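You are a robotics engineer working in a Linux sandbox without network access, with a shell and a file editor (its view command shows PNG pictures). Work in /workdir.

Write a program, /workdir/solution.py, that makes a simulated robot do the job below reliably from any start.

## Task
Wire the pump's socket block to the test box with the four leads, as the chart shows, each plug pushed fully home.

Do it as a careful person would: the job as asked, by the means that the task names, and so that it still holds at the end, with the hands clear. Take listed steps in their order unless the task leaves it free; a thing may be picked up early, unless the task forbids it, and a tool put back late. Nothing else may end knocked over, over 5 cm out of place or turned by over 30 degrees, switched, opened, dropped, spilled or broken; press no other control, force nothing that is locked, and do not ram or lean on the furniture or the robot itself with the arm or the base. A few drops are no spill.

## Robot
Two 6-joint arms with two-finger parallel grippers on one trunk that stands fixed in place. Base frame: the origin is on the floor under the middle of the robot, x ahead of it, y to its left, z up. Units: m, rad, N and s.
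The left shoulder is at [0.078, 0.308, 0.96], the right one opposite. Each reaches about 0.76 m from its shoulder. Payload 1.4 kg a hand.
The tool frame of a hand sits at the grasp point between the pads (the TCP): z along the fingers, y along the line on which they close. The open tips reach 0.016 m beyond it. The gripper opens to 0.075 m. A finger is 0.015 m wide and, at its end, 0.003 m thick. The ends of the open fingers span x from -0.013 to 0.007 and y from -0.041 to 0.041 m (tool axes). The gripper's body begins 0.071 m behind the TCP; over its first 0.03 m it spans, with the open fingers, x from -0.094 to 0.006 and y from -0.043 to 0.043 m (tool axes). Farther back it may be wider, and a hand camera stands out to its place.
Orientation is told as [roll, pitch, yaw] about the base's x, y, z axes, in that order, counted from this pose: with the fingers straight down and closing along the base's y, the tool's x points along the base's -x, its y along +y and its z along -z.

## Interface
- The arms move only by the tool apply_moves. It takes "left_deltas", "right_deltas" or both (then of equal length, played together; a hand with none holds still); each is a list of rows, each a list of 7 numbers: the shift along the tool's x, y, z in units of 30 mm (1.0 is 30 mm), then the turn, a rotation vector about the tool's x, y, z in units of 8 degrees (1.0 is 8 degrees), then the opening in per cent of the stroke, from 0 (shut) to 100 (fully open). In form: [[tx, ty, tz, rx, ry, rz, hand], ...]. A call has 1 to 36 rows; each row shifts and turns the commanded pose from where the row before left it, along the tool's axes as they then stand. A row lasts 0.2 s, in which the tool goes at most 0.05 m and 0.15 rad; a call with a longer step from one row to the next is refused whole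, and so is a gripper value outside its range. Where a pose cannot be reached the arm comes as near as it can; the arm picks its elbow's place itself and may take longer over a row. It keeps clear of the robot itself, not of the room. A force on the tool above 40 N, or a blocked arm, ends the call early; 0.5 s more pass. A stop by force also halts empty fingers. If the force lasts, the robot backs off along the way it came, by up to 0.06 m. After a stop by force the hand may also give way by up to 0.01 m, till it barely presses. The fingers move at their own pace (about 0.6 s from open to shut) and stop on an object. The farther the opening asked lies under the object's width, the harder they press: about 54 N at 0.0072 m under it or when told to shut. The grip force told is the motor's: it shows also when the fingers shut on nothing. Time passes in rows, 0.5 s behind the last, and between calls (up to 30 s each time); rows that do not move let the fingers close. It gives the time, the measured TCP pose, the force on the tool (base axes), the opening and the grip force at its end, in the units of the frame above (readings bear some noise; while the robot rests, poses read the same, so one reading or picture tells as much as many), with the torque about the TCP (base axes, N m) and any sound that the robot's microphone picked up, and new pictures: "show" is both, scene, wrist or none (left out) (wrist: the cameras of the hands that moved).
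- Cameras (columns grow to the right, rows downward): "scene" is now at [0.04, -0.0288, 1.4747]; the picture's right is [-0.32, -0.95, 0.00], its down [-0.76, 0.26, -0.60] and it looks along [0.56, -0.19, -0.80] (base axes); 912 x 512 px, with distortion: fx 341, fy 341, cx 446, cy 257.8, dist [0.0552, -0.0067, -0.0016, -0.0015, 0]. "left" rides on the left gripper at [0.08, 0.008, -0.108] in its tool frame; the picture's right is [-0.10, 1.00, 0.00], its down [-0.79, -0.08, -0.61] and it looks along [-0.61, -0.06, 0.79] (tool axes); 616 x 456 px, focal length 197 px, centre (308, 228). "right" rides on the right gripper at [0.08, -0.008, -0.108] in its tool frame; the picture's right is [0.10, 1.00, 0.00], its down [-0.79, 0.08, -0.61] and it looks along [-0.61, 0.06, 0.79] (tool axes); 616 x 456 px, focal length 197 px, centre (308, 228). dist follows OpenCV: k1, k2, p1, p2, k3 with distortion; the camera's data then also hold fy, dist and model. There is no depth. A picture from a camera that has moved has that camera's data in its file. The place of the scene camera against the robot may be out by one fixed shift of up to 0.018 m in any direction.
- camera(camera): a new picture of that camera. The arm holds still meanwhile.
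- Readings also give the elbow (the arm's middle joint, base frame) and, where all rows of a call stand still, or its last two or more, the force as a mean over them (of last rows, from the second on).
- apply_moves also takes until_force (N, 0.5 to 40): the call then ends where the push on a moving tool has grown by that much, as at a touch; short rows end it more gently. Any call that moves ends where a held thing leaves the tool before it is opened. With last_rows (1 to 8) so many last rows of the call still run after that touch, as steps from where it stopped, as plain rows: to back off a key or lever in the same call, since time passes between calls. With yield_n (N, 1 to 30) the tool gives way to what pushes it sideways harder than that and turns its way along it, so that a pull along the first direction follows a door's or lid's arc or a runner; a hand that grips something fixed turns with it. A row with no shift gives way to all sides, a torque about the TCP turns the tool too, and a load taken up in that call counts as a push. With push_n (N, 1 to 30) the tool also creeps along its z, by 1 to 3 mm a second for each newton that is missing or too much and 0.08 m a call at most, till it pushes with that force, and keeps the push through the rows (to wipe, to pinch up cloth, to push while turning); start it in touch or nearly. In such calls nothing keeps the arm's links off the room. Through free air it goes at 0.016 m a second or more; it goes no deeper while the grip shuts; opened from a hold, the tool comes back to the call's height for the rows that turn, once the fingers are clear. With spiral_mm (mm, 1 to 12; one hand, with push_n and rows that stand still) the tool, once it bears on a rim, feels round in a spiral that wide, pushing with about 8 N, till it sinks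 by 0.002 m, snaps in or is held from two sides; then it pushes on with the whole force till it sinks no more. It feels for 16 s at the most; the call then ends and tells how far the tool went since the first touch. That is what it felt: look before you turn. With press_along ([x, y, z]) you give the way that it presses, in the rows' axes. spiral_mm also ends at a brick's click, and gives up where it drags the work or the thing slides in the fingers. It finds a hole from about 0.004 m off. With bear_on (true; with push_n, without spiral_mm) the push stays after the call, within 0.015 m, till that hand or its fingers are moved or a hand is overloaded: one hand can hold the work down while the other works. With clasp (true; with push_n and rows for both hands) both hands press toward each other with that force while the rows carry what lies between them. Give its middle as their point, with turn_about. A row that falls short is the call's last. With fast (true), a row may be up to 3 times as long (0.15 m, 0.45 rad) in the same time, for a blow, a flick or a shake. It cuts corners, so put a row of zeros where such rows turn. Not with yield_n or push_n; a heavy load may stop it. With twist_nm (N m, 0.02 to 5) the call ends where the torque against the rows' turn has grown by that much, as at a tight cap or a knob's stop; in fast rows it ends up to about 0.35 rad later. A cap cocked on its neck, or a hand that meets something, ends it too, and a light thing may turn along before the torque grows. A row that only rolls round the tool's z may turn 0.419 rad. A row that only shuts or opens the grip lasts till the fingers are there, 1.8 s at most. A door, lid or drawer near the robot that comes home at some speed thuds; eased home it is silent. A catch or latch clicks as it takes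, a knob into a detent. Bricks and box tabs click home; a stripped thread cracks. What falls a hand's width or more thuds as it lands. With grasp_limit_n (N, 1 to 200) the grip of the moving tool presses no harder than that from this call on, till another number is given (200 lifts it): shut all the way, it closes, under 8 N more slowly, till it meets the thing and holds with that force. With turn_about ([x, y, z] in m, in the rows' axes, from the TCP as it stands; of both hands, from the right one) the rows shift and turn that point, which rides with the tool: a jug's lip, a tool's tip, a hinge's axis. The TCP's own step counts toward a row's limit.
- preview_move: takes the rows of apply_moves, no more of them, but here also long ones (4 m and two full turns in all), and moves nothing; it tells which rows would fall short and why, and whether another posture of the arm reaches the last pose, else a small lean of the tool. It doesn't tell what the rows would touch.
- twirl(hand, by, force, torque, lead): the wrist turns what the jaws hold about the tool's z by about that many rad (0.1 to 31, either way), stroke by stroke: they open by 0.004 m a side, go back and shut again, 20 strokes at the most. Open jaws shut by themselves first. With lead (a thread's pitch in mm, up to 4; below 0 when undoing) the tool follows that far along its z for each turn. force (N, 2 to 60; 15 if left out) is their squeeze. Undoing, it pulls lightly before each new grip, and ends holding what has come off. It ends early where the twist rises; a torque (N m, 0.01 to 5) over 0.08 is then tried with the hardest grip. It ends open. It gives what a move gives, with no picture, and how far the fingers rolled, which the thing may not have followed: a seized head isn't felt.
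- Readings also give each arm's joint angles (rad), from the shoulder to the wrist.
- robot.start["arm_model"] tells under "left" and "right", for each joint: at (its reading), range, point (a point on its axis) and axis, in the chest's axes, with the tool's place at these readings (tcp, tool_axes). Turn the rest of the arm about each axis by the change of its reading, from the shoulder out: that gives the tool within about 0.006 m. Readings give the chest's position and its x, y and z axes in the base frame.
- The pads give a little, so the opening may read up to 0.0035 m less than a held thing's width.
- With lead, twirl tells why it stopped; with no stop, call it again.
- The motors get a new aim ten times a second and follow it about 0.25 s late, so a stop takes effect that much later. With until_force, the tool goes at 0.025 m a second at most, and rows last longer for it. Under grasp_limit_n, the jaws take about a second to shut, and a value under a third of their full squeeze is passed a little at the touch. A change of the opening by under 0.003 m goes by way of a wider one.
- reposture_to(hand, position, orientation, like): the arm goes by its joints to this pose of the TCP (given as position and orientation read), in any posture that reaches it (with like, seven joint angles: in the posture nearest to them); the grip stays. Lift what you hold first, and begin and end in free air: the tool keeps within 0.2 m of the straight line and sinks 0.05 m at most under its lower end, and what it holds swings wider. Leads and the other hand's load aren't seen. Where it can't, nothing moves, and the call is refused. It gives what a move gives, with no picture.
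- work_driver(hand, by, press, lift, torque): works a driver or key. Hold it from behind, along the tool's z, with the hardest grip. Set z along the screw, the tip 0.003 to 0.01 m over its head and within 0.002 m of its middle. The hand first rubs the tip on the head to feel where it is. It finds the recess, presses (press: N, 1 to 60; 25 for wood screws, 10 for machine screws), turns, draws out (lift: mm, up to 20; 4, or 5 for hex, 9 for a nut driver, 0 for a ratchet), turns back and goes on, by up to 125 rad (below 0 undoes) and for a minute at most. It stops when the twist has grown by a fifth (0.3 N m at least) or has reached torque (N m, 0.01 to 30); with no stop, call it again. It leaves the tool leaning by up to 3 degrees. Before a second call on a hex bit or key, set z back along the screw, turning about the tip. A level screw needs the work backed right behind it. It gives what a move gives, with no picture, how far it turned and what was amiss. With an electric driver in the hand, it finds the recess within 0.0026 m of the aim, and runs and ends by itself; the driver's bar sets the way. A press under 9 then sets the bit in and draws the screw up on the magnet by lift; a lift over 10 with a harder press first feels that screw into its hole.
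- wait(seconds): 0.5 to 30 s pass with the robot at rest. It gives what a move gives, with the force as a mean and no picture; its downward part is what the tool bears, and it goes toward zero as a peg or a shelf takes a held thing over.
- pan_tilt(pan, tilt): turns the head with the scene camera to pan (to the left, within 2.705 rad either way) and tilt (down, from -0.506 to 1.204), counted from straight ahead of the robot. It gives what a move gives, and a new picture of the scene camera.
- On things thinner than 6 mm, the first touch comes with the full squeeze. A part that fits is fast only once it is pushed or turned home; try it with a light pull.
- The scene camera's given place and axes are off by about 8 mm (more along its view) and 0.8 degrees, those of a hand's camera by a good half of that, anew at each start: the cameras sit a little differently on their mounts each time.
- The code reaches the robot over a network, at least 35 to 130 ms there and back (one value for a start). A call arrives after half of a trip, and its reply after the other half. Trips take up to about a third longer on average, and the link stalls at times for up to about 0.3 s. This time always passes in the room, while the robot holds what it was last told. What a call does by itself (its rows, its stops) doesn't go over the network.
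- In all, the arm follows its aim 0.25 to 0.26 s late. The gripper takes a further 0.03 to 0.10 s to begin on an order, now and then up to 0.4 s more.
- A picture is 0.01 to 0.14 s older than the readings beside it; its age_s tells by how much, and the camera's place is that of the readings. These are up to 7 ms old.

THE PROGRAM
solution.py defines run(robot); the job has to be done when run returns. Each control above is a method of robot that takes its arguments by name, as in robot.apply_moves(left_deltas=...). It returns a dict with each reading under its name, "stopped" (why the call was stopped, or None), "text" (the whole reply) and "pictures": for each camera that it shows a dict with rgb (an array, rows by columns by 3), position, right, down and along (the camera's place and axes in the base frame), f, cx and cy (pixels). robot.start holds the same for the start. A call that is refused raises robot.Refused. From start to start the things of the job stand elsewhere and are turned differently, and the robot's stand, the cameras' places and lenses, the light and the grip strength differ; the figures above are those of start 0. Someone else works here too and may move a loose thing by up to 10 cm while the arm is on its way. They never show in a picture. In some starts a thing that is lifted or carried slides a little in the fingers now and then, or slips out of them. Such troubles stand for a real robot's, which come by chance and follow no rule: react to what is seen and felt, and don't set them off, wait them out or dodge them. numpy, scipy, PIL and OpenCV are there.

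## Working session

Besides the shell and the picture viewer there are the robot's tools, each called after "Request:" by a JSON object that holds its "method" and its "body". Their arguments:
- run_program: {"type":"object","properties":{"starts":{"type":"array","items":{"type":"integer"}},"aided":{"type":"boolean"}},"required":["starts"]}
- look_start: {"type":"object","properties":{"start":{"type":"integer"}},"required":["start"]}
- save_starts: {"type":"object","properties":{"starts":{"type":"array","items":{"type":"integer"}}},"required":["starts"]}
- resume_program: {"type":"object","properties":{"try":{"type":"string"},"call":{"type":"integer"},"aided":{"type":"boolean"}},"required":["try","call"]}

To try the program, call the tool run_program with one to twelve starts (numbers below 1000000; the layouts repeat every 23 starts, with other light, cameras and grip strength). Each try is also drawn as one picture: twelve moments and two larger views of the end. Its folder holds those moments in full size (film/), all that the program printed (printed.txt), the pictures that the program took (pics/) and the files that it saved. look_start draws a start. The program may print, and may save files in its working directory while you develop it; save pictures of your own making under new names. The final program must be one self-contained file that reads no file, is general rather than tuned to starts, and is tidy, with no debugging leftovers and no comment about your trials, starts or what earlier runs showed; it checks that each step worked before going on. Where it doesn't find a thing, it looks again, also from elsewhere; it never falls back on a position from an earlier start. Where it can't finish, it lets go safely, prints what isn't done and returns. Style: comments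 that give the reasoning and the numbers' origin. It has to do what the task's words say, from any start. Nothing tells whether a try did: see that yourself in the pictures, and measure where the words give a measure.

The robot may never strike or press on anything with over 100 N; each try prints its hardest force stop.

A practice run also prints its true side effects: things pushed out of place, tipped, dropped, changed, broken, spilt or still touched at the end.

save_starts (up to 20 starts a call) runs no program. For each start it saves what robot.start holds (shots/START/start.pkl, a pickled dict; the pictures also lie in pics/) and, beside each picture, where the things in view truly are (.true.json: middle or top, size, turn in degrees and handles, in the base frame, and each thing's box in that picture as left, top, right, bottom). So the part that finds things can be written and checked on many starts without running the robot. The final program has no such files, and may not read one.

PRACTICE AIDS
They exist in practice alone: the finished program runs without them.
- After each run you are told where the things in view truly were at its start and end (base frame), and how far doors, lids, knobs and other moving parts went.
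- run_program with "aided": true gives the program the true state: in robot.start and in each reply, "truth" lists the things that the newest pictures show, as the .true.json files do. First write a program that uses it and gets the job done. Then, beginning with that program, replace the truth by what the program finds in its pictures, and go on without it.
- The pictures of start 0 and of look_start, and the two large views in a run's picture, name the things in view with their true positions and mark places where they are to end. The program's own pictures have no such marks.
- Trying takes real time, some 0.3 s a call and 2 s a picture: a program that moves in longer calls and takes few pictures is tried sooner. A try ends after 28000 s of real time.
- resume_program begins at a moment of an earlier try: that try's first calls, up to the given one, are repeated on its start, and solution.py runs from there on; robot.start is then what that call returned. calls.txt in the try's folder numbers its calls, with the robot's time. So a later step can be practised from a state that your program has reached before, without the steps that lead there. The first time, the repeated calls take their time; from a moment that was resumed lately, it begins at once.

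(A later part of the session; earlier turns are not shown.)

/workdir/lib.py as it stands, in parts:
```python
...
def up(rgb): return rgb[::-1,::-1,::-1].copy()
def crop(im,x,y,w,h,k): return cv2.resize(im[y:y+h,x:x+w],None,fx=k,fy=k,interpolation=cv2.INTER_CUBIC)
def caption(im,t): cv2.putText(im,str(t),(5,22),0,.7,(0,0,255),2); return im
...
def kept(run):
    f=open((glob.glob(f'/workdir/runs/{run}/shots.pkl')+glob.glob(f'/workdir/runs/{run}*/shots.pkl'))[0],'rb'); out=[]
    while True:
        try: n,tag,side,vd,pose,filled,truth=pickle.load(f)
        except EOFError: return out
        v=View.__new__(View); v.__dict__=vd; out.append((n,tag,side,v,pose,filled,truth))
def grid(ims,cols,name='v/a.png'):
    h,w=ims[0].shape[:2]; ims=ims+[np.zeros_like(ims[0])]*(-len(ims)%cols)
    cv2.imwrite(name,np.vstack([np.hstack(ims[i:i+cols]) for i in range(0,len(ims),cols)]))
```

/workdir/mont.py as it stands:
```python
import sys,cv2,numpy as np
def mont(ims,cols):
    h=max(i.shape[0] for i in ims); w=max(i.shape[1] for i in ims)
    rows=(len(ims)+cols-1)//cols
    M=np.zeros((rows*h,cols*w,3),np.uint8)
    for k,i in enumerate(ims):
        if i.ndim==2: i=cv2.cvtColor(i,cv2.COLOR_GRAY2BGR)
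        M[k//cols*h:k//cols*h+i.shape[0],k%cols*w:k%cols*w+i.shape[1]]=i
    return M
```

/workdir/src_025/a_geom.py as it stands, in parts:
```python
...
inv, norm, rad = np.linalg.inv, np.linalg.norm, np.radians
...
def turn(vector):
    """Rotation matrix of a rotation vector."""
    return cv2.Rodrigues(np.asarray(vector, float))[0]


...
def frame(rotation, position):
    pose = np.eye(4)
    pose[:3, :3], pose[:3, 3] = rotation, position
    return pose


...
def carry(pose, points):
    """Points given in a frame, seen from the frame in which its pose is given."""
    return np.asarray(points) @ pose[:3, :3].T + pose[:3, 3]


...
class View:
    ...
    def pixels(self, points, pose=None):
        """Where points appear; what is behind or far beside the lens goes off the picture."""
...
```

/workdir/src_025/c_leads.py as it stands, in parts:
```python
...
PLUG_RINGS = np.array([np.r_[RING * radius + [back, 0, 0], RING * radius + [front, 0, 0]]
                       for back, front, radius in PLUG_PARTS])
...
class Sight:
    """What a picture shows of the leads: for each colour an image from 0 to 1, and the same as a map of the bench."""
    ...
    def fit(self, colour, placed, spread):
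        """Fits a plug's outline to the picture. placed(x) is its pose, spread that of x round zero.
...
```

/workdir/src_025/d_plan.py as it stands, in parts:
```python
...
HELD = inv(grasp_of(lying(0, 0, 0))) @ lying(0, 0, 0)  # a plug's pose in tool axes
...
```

Request:
{"method": "run_program", "body": {"starts": [115,117,119,122,123,126,127,128,131,133,134,136]}}

```text
start 115: the program ran to its end; ended at 645 s after 471 calls; force stops 0; side effects: none; picture: runs/025_start115/film.png
truly, at the start (base frame, m): green test lead middle [0.453, 0.199, 0.743]; green plug middle [0.579, 0.242, 0.747], turned -82.0 degrees; green plug middle [0.587, 0.189, 0.747], turned -83.0 degrees; red test lead middle [0.407, -0.533, 0.743]; red plug middle [0.54, -0.524, 0.747], turned -98.0 degrees; red plug middle [0.532, -0.577, 0.747], turned -98.0 degrees; blue test lead middle [0.435, 0.299, 0.744]; blue plug middle [0.518, 0.405, 0.747], turned -51.0 degrees; blue plug middle [0.552, 0.362, 0.747], turned -54.0 degrees; yellow test lead middle [0.571, -0.403, 0.743]; yellow plug middle [0.697, -0.36, 0.747], turned -83.0 degrees
truly, at the end (base frame, m): green test lead middle [0.441, 0.021, 0.776]; green plug middle [0.483, -0.16, 0.785], turned -91.0 degrees; green plug middle [0.483, 0.135, 0.785], turned -90.0 degrees; red test lead middle [0.388, 0.023, 0.78]; red plug middle [0.483, 0.09, 0.785], turned -90.0 degrees; red plug middle [0.483, -0.08, 0.785], turned -90.0 degrees; blue test lead middle [0.426, 0.011, 0.77]; blue plug middle [0.483, 0.045, 0.785], turned -90.0 degrees; blue plug middle [0.483, -0.12, 0.785], turned -92.0 degrees; yellow test lead middle [0.409, -0.127, 0.763]; yellow plug middle [0.483, -0.24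, 0.785], turned -90.0 degrees; yellow plug middle [0.483, 0.0, 0.785], turned -89.0 degrees
All four leads are wired as the chart shows, and their plugs are home.

start 117: the program ran to its end; ended at 703 s after 530 calls; force stops 0; side effects: none; picture: runs/025_start117/film.png
truly, at the start (base frame, m): green test lead middle [0.442, 0.269, 0.744]; green plug middle [0.568, 0.205, 0.747], turned -120.0 degrees; green plug middle [0.525, 0.177, 0.747], turned -126.0 degrees; red test lead middle [0.497, -0.416, 0.743]; red plug middle [0.628, -0.441, 0.747], turned -112.0 degrees; red plug middle [0.607, -0.491, 0.747], turned -112.0 degrees; blue test lead middle [0.555, 0.325, 0.743]; blue plug middle [0.679, 0.374, 0.747], turned -79.0 degrees; blue plug middle [0.688, 0.321, 0.747], turned -80.0 degrees; yellow test lead middle [0.567, -0.385, 0.743]; yellow plug middle [0.697, -0.352, 0.747], turned -87.0 degrees; yellow plug middle [0.699, -0.406, 0.747], turned -88.0 degrees
truly, at the end (base frame, m): green test lead middle [0.416, -0.011, 0.768]; green plug middle [0.483, 0.135, 0.785], turned -90.0 degrees; green plug middle [0.483, -0.16, 0.785], turned 88.0 degrees; red test lead middle [0.441, -0.057, 0.787]; red plug middle [0.483, -0.08, 0.785], turned -90.0 degrees; red plug middle [0.483, 0.09, 0.785], turned -91.0 degrees; blue test lead middle [0.386, -0.006, 0.774]; blue plug middle [0.483, 0.045, 0.785], turned -90.0 degrees; blue plug middle [0.483, -0.12, 0.785], turned 89.0 degrees; yellow test lead middle [0.448, -0.159, 0.778]; yellow plug middle [0.483, -0.24, 0.785], turned -90.0 degrees; yellow plug middle [0.483, 0.0, 0.785], turned -89.0 degrees
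All four leads are wired as the chart shows, and their plugs are home.

start 119: the program ran to its end; ended at 819 s after 601 calls; force stops 0; side effects: none; picture: runs/025_start119/film.png
truly, at the start (base frame, m): green test lead middle [0.418, 0.151, 0.743]; green plug middle [0.542, 0.2, 0.747], turned -81.0 degrees; green plug middle [0.552, 0.146, 0.747], turned -80.0 degrees; red test lead middle [0.574, -0.45, 0.743]; red plug middle [0.707, -0.463, 0.747], turned -107.0 degrees; red plug middle [0.691, -0.515, 0.747], turned -107.0 degrees; blue test lead middle [0.564, 0.184, 0.743]; blue plug middle [0.687, 0.238, 0.747], turned -78.0 degrees; blue plug middle [0.698, 0.185, 0.747], turned -78.0 degrees; yellow test lead middle [0.512, -0.412, 0.744]; yellow plug middle [0.636, -0.366, 0.747], turned -82.0 degrees; yellow plug middle [0.648, -0.42, 0.747], turned -84.0 degrees
truly, at the end (base frame, m): green test lead middle [0.397, -0.061, 0.769]; green plug middle [0.483, -0.21, 0.785], turned -91.0 degrees; green plug middle [0.483, 0.085, 0.785], turned -90.0 degrees; red test lead middle [0.391, -0.071, 0.778]; red plug middle [0.483, 0.04, 0.785], turned 91.0 degrees; red plug middle [0.483, -0.13, 0.785], turned -90.0 degrees; blue test lead middle [0.382, -0.045, 0.777]; blue plug middle [0.483, -0.17, 0.785], turned -90.0 degrees; blue plug middle [0.483, -0.005, 0.785], turned -91.0 degrees; yellow test lead middle [0.374, -0.172, 0.775]; yellow plug middle [0.483, -0.29, 0.785], turned -90.0 degrees; yellow plug middle [0.483, -0.05, 0.785], turned -90.0 degrees
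All four leads are wired as the chart shows, and their plugs are home.

start 122: the program ran to its end; ended at 797 s after 569 calls; force stops 0; side effects: none; picture: runs/025_start122/film.png
truly, at the start (base frame, m): green test lead middle [0.538, 0.209, 0.744]; green plug middle [0.655, 0.245, 0.747], turned -67.0 degrees; green plug middle [0.676, 0.196, 0.747], turned -67.0 degrees; red test lead middle [0.397, -0.561, 0.743]; red plug middle [0.509, -0.504, 0.747], turned -78.0 degrees; red plug middle [0.523, -0.517, 0.747], turned -61.0 degrees; blue test lead middle [0.512, 0.278, 0.743]; blue plug middle [0.608, 0.37, 0.747], turned -58.0 degrees; blue plug middle [0.637, 0.324, 0.747], turned -58.0 degrees; yellow test lead middle [0.454, -0.439, 0.743]; yellow plug middle [0.584, -0.407, 0.747], turned -65.0 degrees
truly, at the end (base frame, m): green test lead middle [0.39, -0.013, 0.773]; green plug middle [0.483, -0.16, 0.785], turned -91.0 degrees; green plug middle [0.483, 0.135, 0.785], turned -90.0 degrees; red test lead middle [0.377, -0.041, 0.785]; red plug middle [0.483, -0.08, 0.785], turned -90.0 degrees; red plug middle [0.483, 0.089, 0.785], turned -89.0 degrees; blue test lead middle [0.382, -0.014, 0.774]; blue plug middle [0.483, 0.045, 0.785], turned -90.0 degrees; blue plug middle [0.483, -0.12, 0.785], turned 90.0 degrees; yellow test lead middle [0.387, -0.121, 0.772]; yellow plug middle [0.483, -0.24, 0.785], turned -90.0 degrees; yellow plug middle [0.483, 0.0, 0.785], turned -90.0 degrees
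All four leads are wired as the chart shows, and their plugs are home.

start 123: the program ran to its end; ended at 710 s after 502 calls; force stops 0; side effects: none; picture: runs/025_start123/film.png
truly, at the start (base frame, m): green test lead middle [0.499, 0.228, 0.743]; green plug middle [0.616, 0.255, 0.747], turned -69.0 degrees; green plug middle [0.634, 0.205, 0.747], turned -69.0 degrees; red test lead middle [0.593, -0.432, 0.743]; red plug middle [0.713, -0.374, 0.747], turned -76.0 degrees; red plug middle [0.727, -0.426, 0.747], turned -76.0 degrees; blue test lead middle [0.401, 0.337, 0.743]; blue plug middle [0.532, 0.361, 0.747], turned -91.0 degrees; blue plug middle [0.531, 0.307, 0.747], turned -91.0 degrees; yellow test lead middle [0.473, -0.351, 0.743]; yellow plug middle [0.608, -0.317, 0.747], turned -112.0 degrees; yellow plug middle [0.588, -0.367, 0.747], turned -112.0 degrees
truly, at the end (base frame, m): green test lead middle [0.386, -0.014, 0.769]; green plug middle [0.483, -0.16, 0.785], turned -90.0 degrees; green plug middle [0.483, 0.135, 0.785], turned -90.0 degrees; red test lead middle [0.394, -0.036, 0.779]; red plug middle [0.483, 0.089, 0.785], turned 91.0 degrees; red plug middle [0.483, -0.08, 0.785], turned -90.0 degrees; blue test lead middle [0.378, -0.022, 0.773]; blue plug middle [0.483, 0.045, 0.785], turned -90.0 degrees; blue plug middle [0.483, -0.12, 0.785], turned 89.0 degrees; yellow test lead middle [0.394, -0.114, 0.77]; yellow plug middle [0.483, -0.24, 0.785], turned -90.0 degrees; yellow plug middle [0.483, 0.0, 0.785], turned -90.0 degrees
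All four leads are wired as the chart shows, and their plugs are home.

start 126: the simulator could not run this start; take another

start 127: the program ran to its end; ended at 837 s after 600 calls; force stops 0; side effects: none; picture: runs/025_start127/film.png
truly, at the start (base frame, m): green test lead middle [0.53, 0.227, 0.744]; green plug middle [0.659, 0.262, 0.747], turned -87.0 degrees; green plug middle [0.662, 0.208, 0.747], turned -87.0 degrees; red test lead middle [0.595, -0.402, 0.746]; red plug middle [0.722, -0.437, 0.747], turned -117.0 degrees; red plug middle [0.698, -0.485, 0.747], turned -117.0 degrees; blue test lead middle [0.454, 0.256, 0.743]; blue plug middle [0.538, 0.359, 0.747], turned -51.0 degrees; blue plug middle [0.572, 0.318, 0.747], turned -51.0 degrees; yellow test lead middle [0.5, -0.414, 0.743]; yellow plug middle [0.63, -0.387, 0.747], turned -90.0 degrees; yellow plug middle [0.63, -0.44, 0.747], turned -90.0 degrees
truly, at the end (base frame, m): green test lead middle [0.438, 0.009, 0.762]; green plug middle [0.483, -0.16, 0.785], turned -91.0 degrees; green plug middle [0.483, 0.135, 0.785], turned -90.0 degrees; red test lead middle [0.379, 0.002, 0.774]; red plug middle [0.483, -0.08, 0.785], turned -90.0 degrees; red plug middle [0.483, 0.09, 0.785], turned -90.0 degrees; blue test lead middle [0.415, 0.015, 0.769]; blue plug middle [0.483, 0.045, 0.785], turned 90.0 degrees; blue plug middle [0.483, -0.12, 0.785], turned 88.0 degrees; yellow test lead middle [0.391, -0.121, 0.766]; yellow plug middle [0.483, -0.24, 0.785], turned -90.0 degrees; yellow plug middle [0.483, 0.0, 0.785], turned -89.0 degrees
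All four leads are wired as the chart shows, and their plugs are home.

start 128: the program ran to its end; ended at 767 s after 570 calls; force stops 0; side effects: none; picture: runs/025_start128/film.png
truly, at the start (base frame, m): green test lead middle [0.447, 0.225, 0.743]; green plug middle [0.542, 0.319, 0.747], turned -57.0 degrees; green plug middle [0.571, 0.274, 0.747], turned -57.0 degrees; red test lead middle [0.511, -0.541, 0.743]; red plug middle [0.613, -0.456, 0.747], turned -62.0 degrees; red plug middle [0.639, -0.503, 0.747], turned -62.0 degrees; blue test lead middle [0.487, 0.355, 0.743]; blue plug middle [0.577, 0.454, 0.747], turned -54.0 degrees; blue plug middle [0.608, 0.411, 0.747], turned -54.0 degrees; yellow test lead middle [0.398, -0.389, 0.743]; yellow plug middle [0.53, -0.365, 0.747], turned -91.0 degrees; yellow plug middle [0.529, -0.419, 0.747], turned -91.0 degrees
truly, at the end (base frame, m): green test lead middle [0.396, 0.04, 0.769]; green plug middle [0.483, -0.11, 0.785], turned -91.0 degrees; green plug middle [0.483, 0.185, 0.785], turned -90.0 degrees; red test lead middle [0.379, 0.052, 0.781]; red plug middle [0.483, 0.139, 0.785], turned 91.0 degrees; red plug middle [0.483, -0.03, 0.785], turned -90.0 degrees; blue test lead middle [0.383, 0.038, 0.776]; blue plug middle [0.483, 0.095, 0.785], turned -90.0 degrees; blue plug middle [0.483, -0.07, 0.785], turned 90.0 degrees; yellow test lead middle [0.399, -0.071, 0.778]; yellow plug middle [0.483, 0.05, 0.785], turned 89.0 degrees; yellow plug middle [0.483, -0.19, 0.785], turned -90.0 degrees
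All four leads are wired as the chart shows, and their plugs are home.

start 131: the program ran to its end; ended at 759 s after 528 calls; force stops 0; side effects: none; picture: runs/025_start131/film.png
truly, at the start (base frame, m): green test lead middle [0.555, 0.132, 0.744]; green plug middle [0.675, 0.168, 0.747], turned -71.0 degrees; green plug middle [0.692, 0.117, 0.747], turned -71.0 degrees; red test lead middle [0.521, -0.569, 0.743]; red plug middle [0.647, -0.615, 0.747], turned -119.0 degrees; red plug middle [0.618, -0.659, 0.747], turned -122.0 degrees; blue test lead middle [0.493, 0.224, 0.743]; blue plug middle [0.595, 0.31, 0.747], turned -62.0 degrees; blue plug middle [0.621, 0.262, 0.747], turned -62.0 degrees; yellow test lead middle [0.547, -0.518, 0.744]; yellow plug middle [0.64, -0.433, 0.747], turned -63.0 degrees; yellow plug middle [0.685, -0.48, 0.747], turned -69.0 degrees
truly, at the end (base frame, m): green test lead middle [0.395, -0.114, 0.77]; green plug middle [0.483, -0.26, 0.785], turned -91.0 degrees; green plug middle [0.483, 0.035, 0.785], turned -90.0 degrees; red test lead middle [0.384, -0.118, 0.78]; red plug middle [0.483, -0.01, 0.785], turned 91.0 degrees; red plug middle [0.483, -0.18, 0.785], turned -90.0 degrees; blue test lead middle [0.382, -0.114, 0.773]; blue plug middle [0.483, -0.055, 0.785], turned -90.0 degrees; blue plug middle [0.483, -0.22, 0.785], turned 88.0 degrees; yellow test lead middle [0.398, -0.22, 0.774]; yellow plug middle [0.483, -0.1, 0.785], turned 90.0 degrees; yellow plug middle [0.483, -0.34, 0.785], turned -90.0 degrees
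All four leads are wired as the chart shows, and their plugs are home.

start 133: the program ran to its end; ended at 1003 s after 733 calls; force stops 0; side effects: none; picture: runs/025_start133/film.png
truly, at the start (base frame, m): green test lead middle [0.467, 0.301, 0.743]; green plug middle [0.599, 0.281, 0.747], turned -110.0 degrees; green plug middle [0.581, 0.231, 0.747], turned -110.0 degrees; red test lead middle [0.617, -0.415, 0.743]; red plug middle [0.742, -0.36, 0.747], turned -106.0 degrees; red plug middle [0.727, -0.412, 0.747], turned -106.0 degrees; blue test lead middle [0.61, 0.274, 0.747]; blue plug middle [0.742, 0.273, 0.747], turned -100.0 degrees; blue plug middle [0.733, 0.221, 0.747], turned -100.0 degrees; yellow test lead middle [0.521, -0.349, 0.743]
truly, at the end (base frame, m): green test lead middle [0.392, -0.013, 0.778]; green plug middle [0.483, -0.16, 0.785], turned -90.0 degrees; green plug middle [0.483, 0.135, 0.785], turned -90.0 degrees; red test lead middle [0.423, -0.223, 0.753]; red plug middle [0.483, -0.08, 0.785], turned -90.0 degrees; red plug middle [0.548, -0.378, 0.746], turned -166.0 degrees; blue test lead middle [0.382, -0.023, 0.761]; blue plug middle [0.483, -0.12, 0.785], turned -91.0 degrees; blue plug middle [0.483, 0.045, 0.785], turned -90.0 degrees; yellow test lead middle [0.391, -0.136, 0.773]; yellow plug middle [0.483, -0.24, 0.785], turned -90.0 degrees; yellow plug middle [0.483, 0.0, 0.785], turned -90.0 degrees
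Not done: the red lead is not known to be home in U.

start 134: the program ran to its end; ended at 783 s after 550 calls; force stops 0; side effects: none; picture: runs/025_start134/film.png
truly, at the start (base frame, m): green test lead middle [0.467, 0.182, 0.744]; green plug middle [0.6, 0.179, 0.747], turned -103.0 degrees; green plug middle [0.588, 0.127, 0.747], turned -103.0 degrees; red test lead middle [0.626, -0.52, 0.743]; red plug middle [0.749, -0.477, 0.747], turned -124.0 degrees; blue test lead middle [0.549, 0.201, 0.743]; blue plug middle [0.681, 0.224, 0.747], turned -92.0 degrees; blue plug middle [0.68, 0.17, 0.747], turned -92.0 degrees; yellow test lead middle [0.438, -0.503, 0.743]; yellow plug middle [0.572, -0.514, 0.747], turned -83.0 degrees
truly, at the end (base frame, m): green test lead middle [0.394, -0.113, 0.768]; green plug middle [0.483, -0.26, 0.785], turned -92.0 degrees; green plug middle [0.483, 0.035, 0.785], turned -90.0 degrees; red test lead middle [0.389, -0.117, 0.779]; red plug middle [0.483, -0.011, 0.785], turned 91.0 degrees; red plug middle [0.483, -0.18, 0.785], turned -90.0 degrees; blue test lead middle [0.385, -0.108, 0.773]; blue plug middle [0.483, -0.055, 0.785], turned -90.0 degrees; blue plug middle [0.483, -0.22, 0.785], turned 88.0 degrees; yellow test lead middle [0.372, -0.219, 0.774]; yellow plug middle [0.483, -0.34, 0.785], turned -90.0 degrees; yellow plug middle [0.483, -0.1, 0.785], turned -90.0 degrees
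All four leads are wired as the chart shows, and their plugs are home.

start 136: the program ran to its end; ended at 638 s after 490 calls; force stops 0; side effects: none; picture: runs/025_start136/film.png
truly, at the start (base frame, m): green test lead middle [0.59, 0.302, 0.743]; green plug middle [0.726, 0.317, 0.747], turned -105.0 degrees; green plug middle [0.712, 0.265, 0.747], turned -105.0 degrees; red test lead middle [0.479, -0.539, 0.743]; red plug middle [0.573, -0.445, 0.747], turned -57.0 degrees; red plug middle [0.603, -0.49, 0.747], turned -57.0 degrees; blue test lead middle [0.456, 0.366, 0.743]; blue plug middle [0.575, 0.427, 0.747], turned -74.0 degrees; blue plug middle [0.589, 0.376, 0.747], turned -74.0 degrees; yellow test lead middle [0.512, -0.341, 0.743]; yellow plug middle [0.644, -0.32, 0.747], turned -69.0 degrees
truly, at the end (base frame, m): green test lead middle [0.387, 0.033, 0.771]; green plug middle [0.483, -0.11, 0.785], turned -91.0 degrees; green plug middle [0.483, 0.185, 0.785], turned -90.0 degrees; red test lead middle [0.388, 0.072, 0.782]; red plug middle [0.483, 0.14, 0.785], turned -89.0 degrees; red plug middle [0.483, -0.03, 0.785], turned -90.0 degrees; blue test lead middle [0.38, 0.032, 0.775]; blue plug middle [0.483, 0.095, 0.785], turned -90.0 degrees; blue plug middle [0.483, -0.07, 0.785], turned 89.0 degrees; yellow test lead middle [0.387, -0.073, 0.772]; yellow plug middle [0.483, -0.19, 0.785], turned -90.0 degrees; yellow plug middle [0.483, 0.05, 0.785], turned -89.0 degrees
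All four leads are wired as the chart shows, and their plugs are home.
```

```bash
cd /workdir; ls runs/025_start126 2>&1; tail -5 runs/025_start126/notes.txt; cat nn.sh; awk '/== red L/{f=1} f' runs/025_start133/notes.txt | grep -vE "align|slide|creep|before|near pos|truth $" | cut -c1-170 | head -190
```

```text
ls: cannot access 'runs/025_start126': No such file or directory
#!/bin/bash
grep -v -e creep -e align -e slide -e 'seen.*doubt [4-9]' -e 'seen.*doubt [1-9][0-9]' -e '  f [12]' -e before -e ' near ' runs/$1/notes.txt | sed 's/cmd-pos \[[^]]*\]//' | cut -c1-${2:-170}
292 == red L
297 view right (-20,-585,200 h-0)
298    seen red (230,-542,-38 h-14) 0.83 38 doubt 0.0
298    seen red (244,-490,-38 h-14) 0.82 38 doubt 0.0
298    orders [6.9 6.9] [inf inf] []
298    drag 1.0 (61,-611,-25 h-30) (-41,-654,-25 h-30)
298   do drag -5.99 right ['(59,-610,-43 h-30)', '(61,-611,-25 h-30)', '(-41,-654,-25 h-30)']
301    aside -0.001490016854581546
304    down pos [  60.4 -612.   -24.1] cmd-pos [ -8.9   8.1 -24.4   1.3   2.3   1.3] goal-pos [-0.3 -0.7 -0.9 -0.2 -0.2  0.1] F [-1.8  0.2  4.5] w 0.0216
305    pinched pos [  59.7 -613.6  -24.3] cmd-pos [ -8.2   9.7 -24.2   1.8   2.1   1.2]  F [-6.3  1.   4.7] w 0.0019
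313    dragged pos [ -37.9 -651.3  -19.2] cmd-pos [-10.3   2.6 -16.6   1.2   2.3   0.6]  F [0.1 0.4 1.9] w 0.0019
316 == red L
318 view right (-20,-585,200 h-0)
319    seen red (143,-578,-38 h-4) 0.86 38 doubt 0.0
319    seen red (160,-521,-38 h3) 0.85 38 doubt 0.0
319    seen red (-34,-596,-38 h-139) 0.30 21 doubt 9.2
319    orders [3.2 3.1] [0. 0.] []
319    drag 0.8 (-30,-652,-25 h-31) (-45,-615,-25 h-31)
319   do drag -2.33 right ['(-32,-651,-43 h-31)', '(-30,-652,-25 h-31)', '(-45,-615,-25 h-31)']
322    aside -0.0024996207678483
325    down pos [ -29.6 -654.4  -23.8] cmd-pos [-11.4   3.3 -22.6   1.4   2.1   0.6] goal-pos [-1.9  0.  -1.2 -0.3  0.1  0.1] F [0.8 0.2 6.7] w 0.0215
326    pinched pos [ -31.9 -660.   -23.9] cmd-pos [ -9.7   7.6 -22.7   2.1   1.9   0.8]  F [-0.8  0.9  6.3] w 0.0006
331    dragged pos [ -46.2 -615.5  -22.5] cmd-pos [ -8.7   4.3 -13.7   0.4   2.1  -0. ]  F [ 0.2 -0.3  2.1] w 0.0006
334 == red L
336 view right (-20,-585,200 h-0)
337    seen red (140,-580,-38 h-21) 0.85 38 doubt 0.0
337    seen red (159,-521,-38 h1) 0.85 38 doubt 0.0
337    seen red (-40,-556,-38 h-155) 0.31 20 doubt 9.1
337    orders [3.2 3.1] [0. 0.] []
337    drag 0.8 (-59,-594,-25 h-89) (-96,-579,-25 h-89)
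337   do drag -2.33 right ['(-59,-592,-43 h91)', '(-59,-594,-25 h-89)', '(-96,-579,-25 h-89)']
340    aside 0.0009791599560896138
343    down pos [ -60.2 -593.9  -24.4] cmd-pos [-11.6  -1.  -18.9   0.1   2.2  -0.6] goal-pos [ 0.3 -0.  -0.6 -0.1 -0.2  0.4] F [-0.3  1.   6.1] w 0.022
344    pinched pos [ -59.7 -594.3  -24.4] cmd-pos [-12.1  -0.6 -18.9   0.3   2.3  -0.6]  F [-0.9  1.2  5.9] w 0.0017
347    dragged pos [ -96.1 -579.1  -21.6] cmd-pos [ -8.9   5.7 -11.9   1.2   2.1   1. ]  F [-0.2 -0.8  2.5] w 0.0017
350 == red L
352 view right (-20,-585,200 h-0)
353    seen red (104,-587,-38 h-19) 0.86 38 doubt 0.0
353    seen red (131,-526,-38 h-12) 0.85 38 doubt 0.0
353    orders [3.2 0.9] [0. 0.] []
353   do fit_plug 0.00 right ['(131,-526,-38 h-12)', '(121,-524,-26 h-12)']
359    down pos [ 121.3 -524.3  -26.4] cmd-pos [-11.7   9.1 -27.6   1.2   2.4   0.9] goal-pos [ 0.5 -1.   0.6 -0.2 -0.5  0.2] F [-2.7  0.3  3.1] w 0.0263
360    shut pos [ 121.6 -525.4  -26.5] cmd-pos [-12.   10.2 -27.6   1.5   2.5   1.1]  F [-3.3  0.2  4. ] w 0.0123
367    carried True pos [ -84.8 -219.5   45.9] cmd-pos [-5.2  2.8 -3.2 -0.1  1.   0. ]  F [-3.2 -4.8  0.6] w 0.0123
371    in hand [-1.7 -1.3 -3.6] 0.82 ahead 0.2 true 
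376    touch [ 1.3 -1.9  2.3] true 
382    8 N [ 5.8  0.2 -0.5] true 
384       ! ['heard: snap']
384    f 17 pos [ -24.  -216.    11.3] cmd-pos [ 69.2   6.8  71.8   8.1 -17.5  -6.8]  F [-15.9  -2.9  -3.1] w 0.0123
386    f 20 pos [ -21.7 -217.2   11.6] cmd-pos [ 89.9   4.4  90.9   9.9 -21.7  -7.9]  F [-26.9  -3.8   1.5] w 0.0123
389    pressed [13.8  0.4 -0.9] True
392 == red U
395 view right (-20,-585,200 h-0)
396    seen red (77,-551,-38 h-72) 0.85 38 doubt 0.0
396    seen red (-104,-328,-38 h95) 0.38 30 doubt 7.3
396    seen red (-67,-182,-38 h61) 0.37 38 doubt 7.5
396    seen red (-100,-245,-38 h-116) 0.33 6 doubt 8.5
396    orders [1.2] [1.2] []
396   do fit_plug 0.00 right ['(77,-551,-38 h-72)', '(70,-544,-26 h-32)']
402    down pos [  70.  -545.4  -25.8] cmd-pos [-11.2   3.8 -21.3   0.4   2.   -0.3] goal-pos [-0.3 -0.5  0.   0.1  0.2 -0.1] F [-1.7 -0.6  5.9] w 0.0399
403    shut pos [  71.2 -546.   -25.3] cmd-pos [-12.3   4.7 -21.9   0.9   2.4   0. ]  F [-0.9 -0.3  3.9] w 0.012
411    carried True pos [-85.9 -48.4  40.9] cmd-pos [-7.4 -2.4 -9.  -0.   0.8 -0.3]  F [0.7 0.2 2.2] w 0.0119
415    in hand [0.9 1.1 5.2] 0.77 ahead -2.4 true 
421    touch [-3.6 -2.1 -1.5] true 
426    8 N [ -3.8  -3.6 -11.8] true 
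429    in hand [0.9 1.1 2.9] 0.74 ahead -2.4 true 
436    touch [-3.4  2.1  6.7] true 
442    8 N [ -3.5  -4.3 -17.1] true 
445    in hand [0.9 2.  2.2] 0.74 ahead -2.4 true 
455    touch [-3.5  4.5  5.1] true 
461    8 N [ -3.2  -1.  -13. ] true 
464    in hand [0.9 1.8 3.3] 0.76 ahead -2.4 true 
470    touch [-3.3 -1.8  5.4] true 
476    8 N [ -1.3  -7.  -15.6] true 
476    PUT BACK
483    carried True pos [  70.3 -549.6   27.7] cmd-pos [ -2.3   3.4 -10.4   0.    1.6  -0.3]  F [-7.1  0.6  0.1] w 0.0119
489 == red U
491 view right (-20,-585,200 h-0)
492    seen red (85,-538,-38 h-76) 0.84 38 doubt 0.0
492    seen red (-73,-184,-38 h56) 0.57 38 doubt 2.5
492    seen red (-90,-367,-38 h105) 0.38 25 doubt 7.1
492    orders [3.] [inf] []
492    drag 4.3 (-58,-432,-25 h-14) (-95,-417,-25 h-14)
492   do drag 1.28 right ['(-55,-433,-43 h-39)', '(-58,-432,-25 h-14)', '(-95,-417,-25 h-14)']
496    aside -0.00011373005981272354
499    down pos [ -60.7 -432.1  -25.3] cmd-pos [ -9.8   0.7 -15.    0.7   1.9   1. ] goal-pos [ 2.4 -0.1  0.2  0.2 -0.8 -0.3] F [-4.3  0.8 10.1] w 0.0234
500    eased pos [ -60.7 -432.3  -25.1] cmd-pos [ -9.8   0.8 -12.2   0.7   1.9   1. ] goal-pos [ 2.4  0.1  0.   0.2 -0.8 -0.3] F [-4.4  1.4  8.3] w 0.0234
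501    pinched pos [ -59.7 -432.5  -25.3] cmd-pos [-10.8   0.6 -12.    0.5   2.1   0.8]  F [-2.9  0.6  6.5] w 0.0
504    dragged pos [ -98.2 -419.6  -24.7] cmd-pos [-7.8  1.2 -5.2  0.5  1.2  0.2]  F [ 0.2 -1.3  2.8] w 0.0
507 == red U
509 view right (-100,-455,140 h-0)
510    seen red (54,-508,-38 h-75) 0.83 3 doubt 0.0
510    seen red (-51,-192,-38 h35) 0.38 34 doubt 7.2
510    seen red (-130,-327,-38 h-98) 0.35 16 doubt 8.0
510    orders [3.] [inf] []
512 view right (-20,-585,200 h-0)
513    seen red (53,-508,-38 h-74) 0.88 2 doubt 0.5
513    seen red (-117,-396,-38 h130) 0.39 10 doubt 7.0
513    seen red (-43,-434,-38 h-4) 0.32 8 doubt 8.8
513    orders [3.] [inf] []
515 view right (-110,-245,120 h-0)
516    seen red (53,-509,-38 h-75) 0.87 0 doubt 1.5
516    seen red (-128,-309,-38 h84) 0.36 19 doubt 7.7
516    seen red (-43,-431,-38 h-5) 0.31 29 doubt 9.1
516    orders [3.] [inf] []
518 view right (-100,-685,160 h-0)
519    seen red (54,-506,-38 h-75) 0.81 2 doubt 0.5
519    seen red (-129,-317,-38 h-96) 0.33 1 doubt 9.4
519    orders [3.] [inf] []
523 view left (-110,-165,120 h-0)
524    seen red (-43,-240,-38 h26) 0.44 3 doubt 5.7
524    seen red (-44,-429,-38 h169) 0.39 2 doubt 7.5
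524    seen red (-126,-312,-38 h82) 0.39 19 doubt 7.0
526 view left (-100,45,140 h-0)
527    seen red (-110,-298,-38 h-145) 0.40 6 doubt 6.8
527    seen red (-50,-270,-38 h18) 0.38 10 doubt 7.3
527    seen red (-131,-337,-38 h-102) 0.36 10 doubt 7.8
529 view left (-20,175,200 h-0)
532 view left (60,195,130 h-35)
535 view left (-100,275,160 h-0)
538 view left (20,315,180 h10)
539 == green EARTH
541 view left (60,195,130 h-35)
542    seen green (98,146,-38 h-21) 0.85 12 doubt 0.0
542    seen green (79,96,-38 h-21) 0.81 15 doubt 0.0
542    seen green (35,114,-38 h157) 0.35 4 doubt 8.1
542    seen green (-11,199,-38 h151) 0.30 12 doubt 9.1
542    orders [0.3 0.3] [0.2 0.2] []
542   do fit_plug 0.00 left ['(79,96,-38 h-21)', '(70,100,-26 h-21)']
548    down pos [ 68.2  98.1 -26.6] cmd-pos [ -8.2  -3.  -12.8   0.2   1.3  -1.4] goal-pos [ 0.9  0.9  0.8  0.2  0.  -0.2] F [-1.2  1.2  5.5] w 0.0259
549    shut pos [ 69.2  98.  -26.4] cmd-pos [ -9.2  -3.  -13.    0.1   1.6  -1.3]  F [0.5 0.3 3. ] w 0.0124
555    carried True pos [-88.2  -0.1  51. ] cmd-pos [-0.6 -0.4  0.2  0.7  0.3  0.6]  F [-3.3  3.2  0.2] w 0.0124
559    in hand [-0.7 -3.9  3.1] 0.76 ahead -0.4 true 
564    touch [-2.5 -0.5  2.4] true 
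571    8 N [ 4.2  0.1 -5.2] true 
573       ! ['stopped in row 5 (left hand): the arm was blocked; the commanded pose is now the measured one']
573    f 17 pos [-33.1   0.5  10.8] cmd-pos [0. 0. 0. 0. 0. 0.]  F [-0.9 -0.8  0. ] w 0.0124
575       ! ['heard: snap', 'stopped in row 10 (left hand): the arm was blocked; the commanded pose is now the measured one']
575    f 20 pos [-28.7   0.7  10.9] cmd-pos [0. 0. 0. 0. 0. 0.]  F [-1.6  0.   0. ] w 0.0124
577       ! ['stopped in row 10 (left hand): the arm was blocked; the commanded pose is now the measured one']
577    f 20 pos [-28.    0.7  12.2] cmd-pos [0. 0. 0. 0. 0. 0.]  F [-1.  -1.1  0.5] w 0.0124
579       ! ['stopped in row 11 (left hand): the arm was blocked; the commanded pose is now the measured one']
579    f 22 pos [-28.    0.8  12.2] cmd-pos [0. 0. 0. 0. 0. 0.]  F [-2.2  0.1  0.7] w 0.0124
581    pressed [13.7 -0.  -5.1] True
584 == green PE
587 view left (60,195,130 h-35)
588    seen green (97,148,-38 h-16) 0.84 12 doubt 0.0
588    seen green (-73,-34,-38 h-50) 0.32 10 doubt 8.6
588    seen green (-17,180,-38 h166) 0.31 11 doubt 9.0
588    seen green (-126,66,-38 h110) 0.28 10 doubt 9.7
588    orders [0.1] [0.1] []
588   do fit_plug 0.00 left ['(97,148,-38 h-16)', '(88,151,-26 h-16)']
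594    down pos [ 88.6 149.2 -26.6] cmd-pos [ -7.9  -5.6 -16.6   0.1   1.3  -1.5] goal-pos [-1.6 -0.5  0.8  0.   0.6 -0.1] F [-1.6  0.   3.3] w 0.0261
595    shut pos [ 90.1 148.6 -26.9] cmd-pos [ -9.4  -5.5 -16.3  -0.    1.8  -1.7]  F [-1.3  1.8  3. ] w 0.0118
602    carried True pos [ -87.7 -293.4   50.6] cmd-pos [ -7.    2.  -15.2   0.8   0.8   0.2]  F [1.  0.2 2. ] w 0.0117
607    in hand [-1.7 -2.7  2.5] 0.72 ahead -3.1 true 
613    touch [-3.8 -3.3  5.6] true 
620    8 N [ 2.4  0.4 -3. ] true 
622       ! ['heard: snap']
622    f 17 pos [ -24.6 -290.6    9.9] cmd-pos [ 79.6  22.7  56.3  -5.2 -14.7  11. ]  F [-17.3   5.2  -1.1] w 0.0119
624    f 20 pos [ -22.1 -289.2   10.2] cmd-pos [105.8  36.5  68.2  -7.1 -17.9  14. ]  F [-27.1   9.2  -0.6] w 0.0119
627    pressed [13.6  0.3 -3.3] True
641 == red U
645 view right (-100,-455,140 h-0)
646    seen red (53,-508,-38 h-75) 0.83 3 doubt 0.0
646    seen red (-131,-324,-38 h-97) 0.35 16 doubt 8.0
646    seen red (-119,-258,-38 h-122) 0.34 9 doubt 8.2
646    orders [3.] [inf] []
648 view right (-20,-585,200 h-0)
649    seen red (53,-506,-38 h-75) 0.86 2 doubt 0.5
649    seen red (-120,-391,-38 h126) 0.40 11 doubt 6.8
649    seen red (-41,-434,-38 h-3) 0.31 19 doubt 8.9
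649    orders [3.] [inf] []
651 view right (-110,-245,120 h-0)
652    seen red (52,-508,-38 h-75) 0.86 0 doubt 1.5
652    seen red (-127,-302,-38 h83) 0.39 20 doubt 7.1
652    seen red (-45,-430,-38 h-5) 0.31 29 doubt 9.1
652    orders [3.] [inf] []
654 view right (-100,-685,160 h-0)
655    seen red (52,-505,-38 h-75) 0.83 2 doubt 0.5
655    orders [3.] [inf] []
659 view left (-110,-165,120 h-0)
660    seen red (-128,-312,-38 h82) 0.38 19 doubt 7.3
660    seen red (-56,-243,-38 h26) 0.37 2 doubt 8.0
660    seen red (-47,-430,-38 h168) 0.36 2 doubt 8.2
662 view left (-100,45,140 h-0)
663    seen red (-31,-265,-38 h12) 0.44 13 doubt 5.8
663    seen red (-120,-306,-38 h70) 0.42 2 doubt 6.6
665 view left (-20,175,200 h-0)
668 view left (60,195,130 h-35)tail: cannot open 'runs/025_start126/notes.txt' for reading: No such file or directory
```

View /workdir/runs/025_start133/film.png

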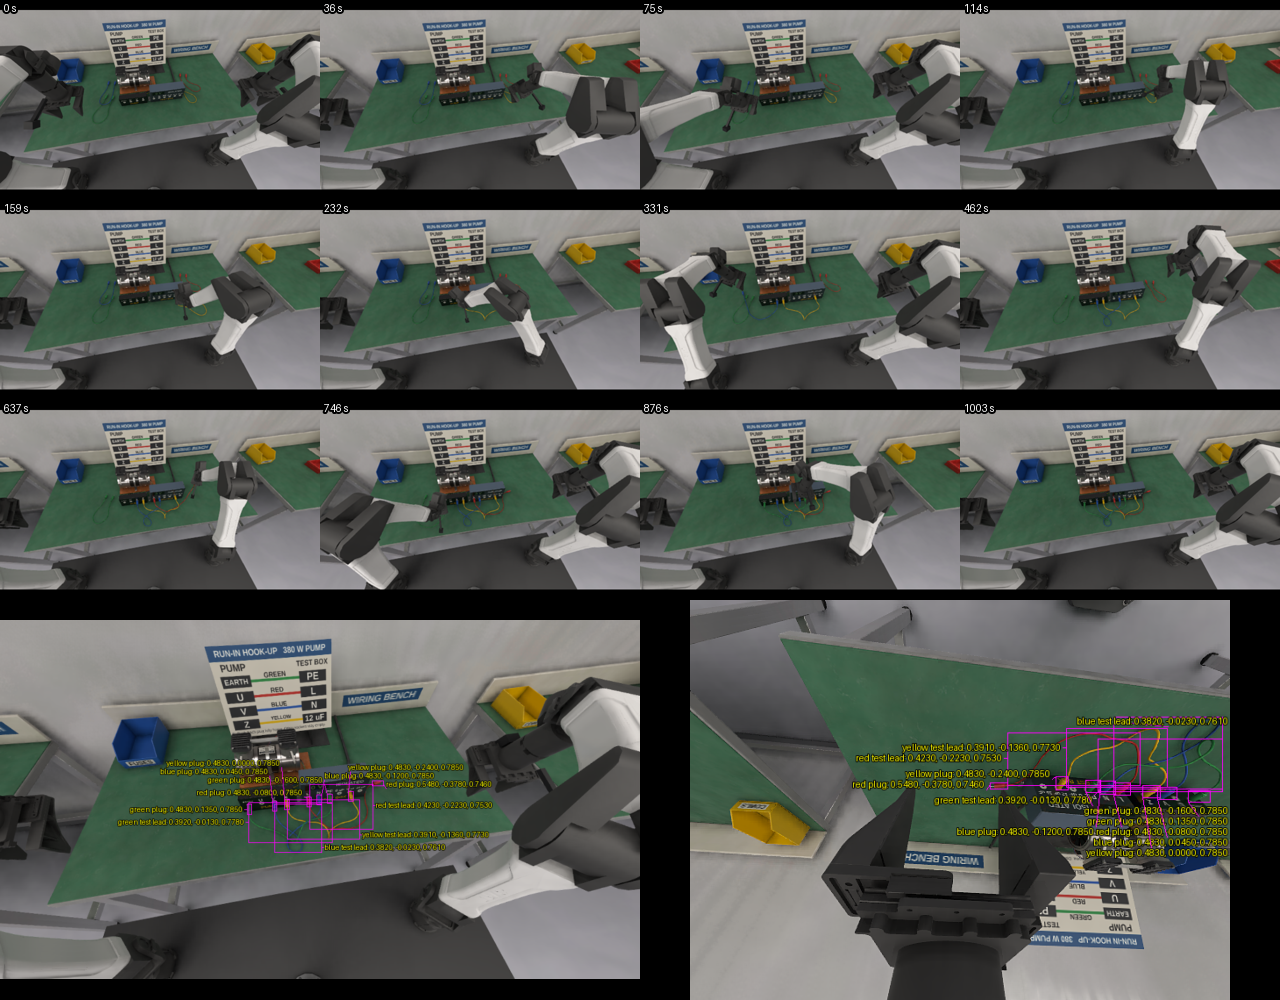

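```bash
cd /workdir; awk '/^396/{f=1} /^489/{f=0} f' runs/025_start133/notes.txt | cut -c1-150; python3 - <<'E'
from lib import *
K=[k for k in kept('025_start133') if k[0] in (399,415,429,445,464,371)]
ims=[caption(crop(up(k[3].rgb),205,170,200,140,3),f'{k[0]} {k[1]}') for k in K]
grid(ims,3)
E
```

```text
396    seen red (77,-551,-38 h-72) 0.85 38 doubt 0.0
396    seen red (-104,-328,-38 h95) 0.38 30 doubt 7.3
396    seen red (-67,-182,-38 h61) 0.37 38 doubt 7.5
396    seen red (-100,-245,-38 h-116) 0.33 6 doubt 8.5
396    orders [1.2] [1.2] []
396    truth 
396   do fit_plug 0.00 right ['(77,-551,-38 h-72)', '(70,-544,-26 h-32)']
399    hover (76,-553,-38 h-72) 0.85 truth 
401    near pos [  69.  -545.4  -10.6] cmd-pos [ -9.7   3.7 -17.5   0.3   1.9  -0.4] goal-pos [ 0.7 -0.5  0.8 -0.  -0.  -0.2] F [-0.1 -0.2  1.8] w 0.0
402    down pos [  70.  -545.4  -25.8] cmd-pos [-11.2   3.8 -21.3   0.4   2.   -0.3] goal-pos [-0.3 -0.5  0.   0.1  0.2 -0.1] F [-1.7 -0.6  5.9] w 0.0
403    shut pos [  71.2 -546.   -25.3] cmd-pos [-12.3   4.7 -21.9   0.9   2.4   0. ]  F [-0.9 -0.3  3.9] w 0.012
411    carried True pos [-85.9 -48.4  40.9] cmd-pos [-7.4 -2.4 -9.  -0.   0.8 -0.3]  F [0.7 0.2 2.2] w 0.0119
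415       align 10 [-3.1  1.3  0.4  0.1  0.1  0.5]
415    in hand [0.9 1.1 5.2] 0.77 ahead -2.4 true 
416       before [-5.5 -0.4  2.5]
419       creep [-4.2 -0.7 -1.5]
420       creep [-4.2 -1.1 -1. ]
421       align 10 [ 0.6 -0.7 -0.2 -0.1  0.1 -0.1]
421    touch [-3.6 -2.1 -1.5] true 
423       slide [ -3.9  -4.4 -10.3]
426       align 6 [ 0.   0.1  0.1  0.1 -0.  -0. ]
426    8 N [ -3.8  -3.6 -11.8] true 
429       align 10 [ 1.4 -0.9 -0.2 -0.2 -0.  -0.2]
429    in hand [0.9 1.1 2.9] 0.74 ahead -2.4 true 
432       before [-6.2 -0.1  8.5]
435       creep [-3.   1.1  6.1]
436       align 8 [-0.4  0.3  0.3  0.2 -0.1  0.2]
436    touch [-3.4  2.1  6.7] true 
438       slide [-3.3 -1.5 -3.5]
439       slide [ -2.8  -4.3 -12. ]
442       align 5 [-1.4  1.2 -0.   0.   0.   0.2]
442    8 N [ -3.5  -4.3 -17.1] true 
445       align 9 [ 1.6 -1.5 -0.2 -0.2  0.1 -0.4]
445    in hand [0.9 2.  2.2] 0.74 ahead -2.4 true 
449       before [-8.3  3.3  7. ]
453       creep [-2.6  3.   5.2]
454       creep [-2.4  2.6  5.1]
455       align 8 [-1.   0.9 -0.3  0.1 -0.1  0.3]
455    touch [-3.5  4.5  5.1] true 
457       slide [-4.2  1.7 -4.2]
458       slide [ -3.9  -0.8 -12.4]
461       align 6 [-0.9 -0.2  0.2 -0.1  0.   0.1]
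461    8 N [ -3.2  -1.  -13. ] true 
464       align 9 [ 1.6 -0.8  0.2  0.   0.1 -0.3]
464    in hand [0.9 1.8 3.3] 0.76 ahead -2.4 true 
466       before [-5.9 -3.5  7.4]
469       creep [-3.4 -2.5  5. ]
470       align 9 [ 0.1  0.7  0.3  0.  -0.   0. ]
470    touch [-3.3 -1.8  5.4] true 
472       slide [-3.8 -4.1 -3.4]
473       slide [ -3.3  -5.9 -13.7]
476       align 4 [-2.   0.2 -0.3 -0.1  0.1  0.4]
476    8 N [ -1.3  -7.  -15.6] true 
476    PUT BACK
483    carried True pos [  70.3 -549.6   27.7] cmd-pos [ -2.3   3.4 -10.4   0.    1.6  -0.3]  F [-7.1  0.6  0.1] w 0.0119
```

View /workdir/v/a.png

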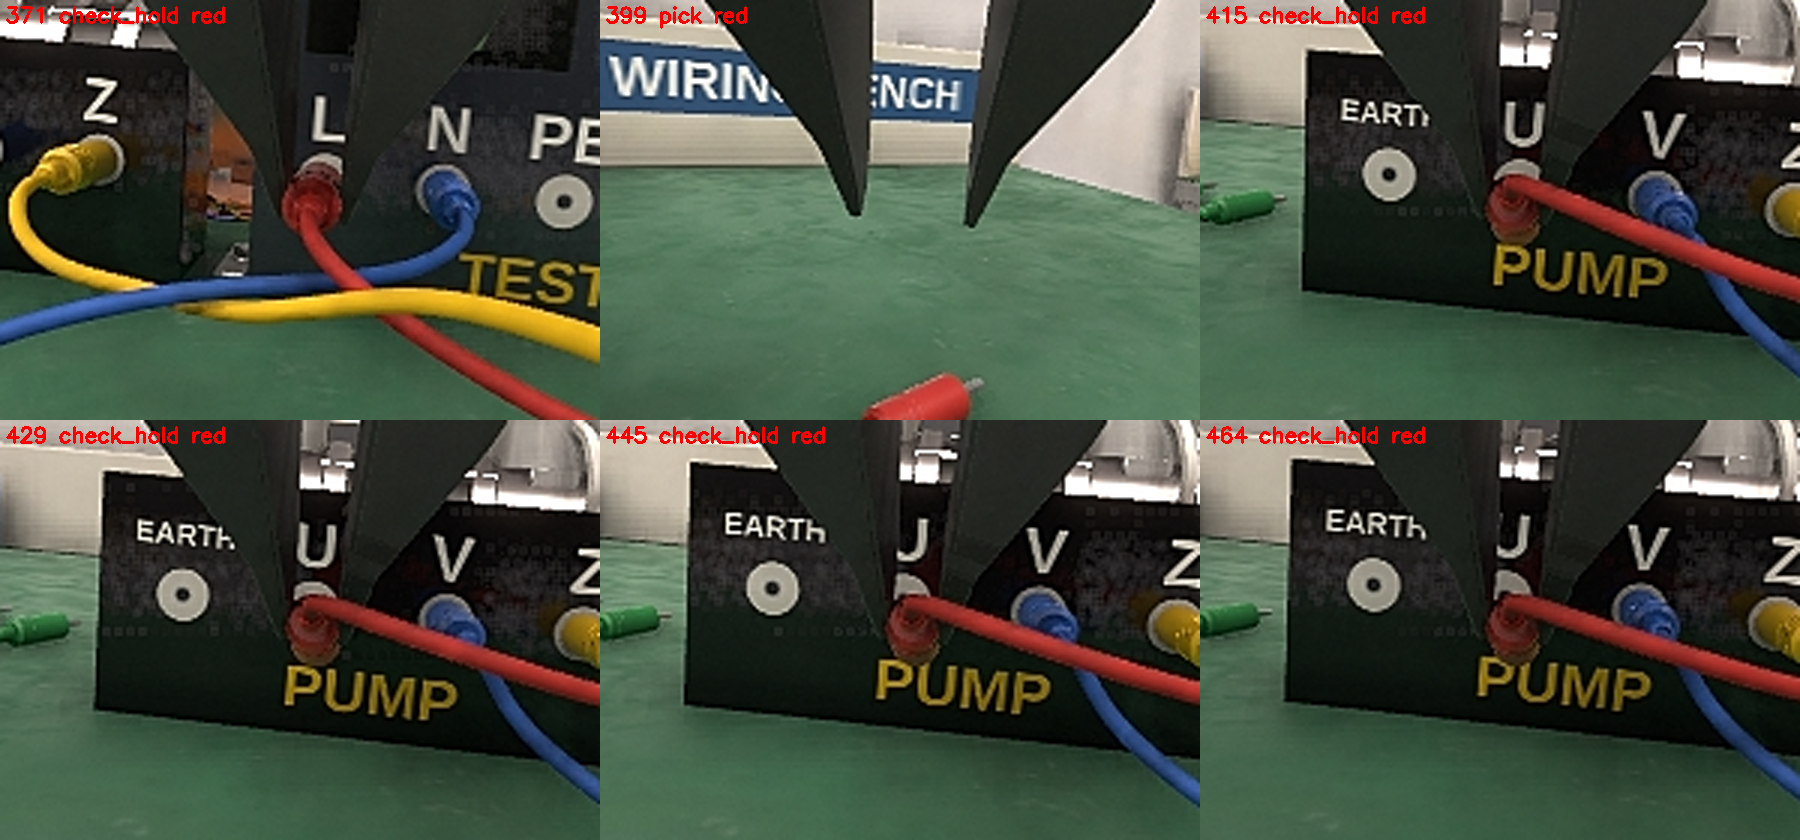

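```bash
cd /workdir; cat > t59.py <<'E'
from lib import *
def note(*a): pass
K=[k for k in kept('025_start133') if k[0] in (415,464,371)]
ims=[]
for n,tag,side,v,pose,filled,truth in K:
    S=Sight(v,[]); ahead=-.0024
    def held(x): return HELD@frame(turn([0,x[2],0]),[ahead+x[0],0,x[1]])
    row=[]
    for p0 in (0,15,30):
        x0=np.array([0,0,rad(p0)])
        x,a=S.fit('red',lambda x:pose@held(x+x0),np.array([.001,.002,.1])); x=x+x0
        print(n,p0,x*[1000,1000,57.3],a)
        im=cv2.resize(v.rgb[...,::-1],None,fx=7,fy=7,interpolation=cv2.INTER_CUBIC)
        for part in v.pixels(carry(pose@held(x),PLUG_RINGS)):
            cv2.polylines(im,[cv2.convexHull(((part+.5)*7).astype(np.int32))],True,(255,255,0),1)
        c=((v.pixels((pose@HELD)[:3,3])+.5)*7).astype(int)
        row.append(caption(im[c[1]-150:c[1]+150,c[0]-150:c[0]+150][::-1,::-1].copy(),f'{n} {np.degrees(x[2]):.0f} {a:.2f}'))
    im=cv2.resize(np.dstack([S.images['red']*255,S.bench*255,S.images['yellow']*255]).astype(np.uint8)[...,::-1],None,fx=7,fy=7,interpolation=cv2.INTER_NEAREST)
    ims+=row+[im[c[1]-150:c[1]+150,c[0]-150:c[0]+150][::-1,::-1].copy()]
grid(ims,4)
E
python3 t59.py
```

```text
371 0 [-1.53 -1.26 -4.26] 0.8156513153557926
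371 15 [-0.2  -2.5  20.96] 0.9121522741309186
371 30 [-0.24 -4.11 30.13] 0.8677134954547603
415 0 [0.94 1.06 5.21] 0.7654057008000618
415 15 [ 0.33 -0.63 18.64] 0.7594452022739188
415 30 [ 0.28  0.54 24.12] 0.7005099922519903
464 0 [0.88 1.81 3.34] 0.759507159077846
464 15 [ 0.38 -0.14 21.49] 0.7478338836782292
464 30 [ 0.19  0.96 25.66] 0.6902120625916103
```

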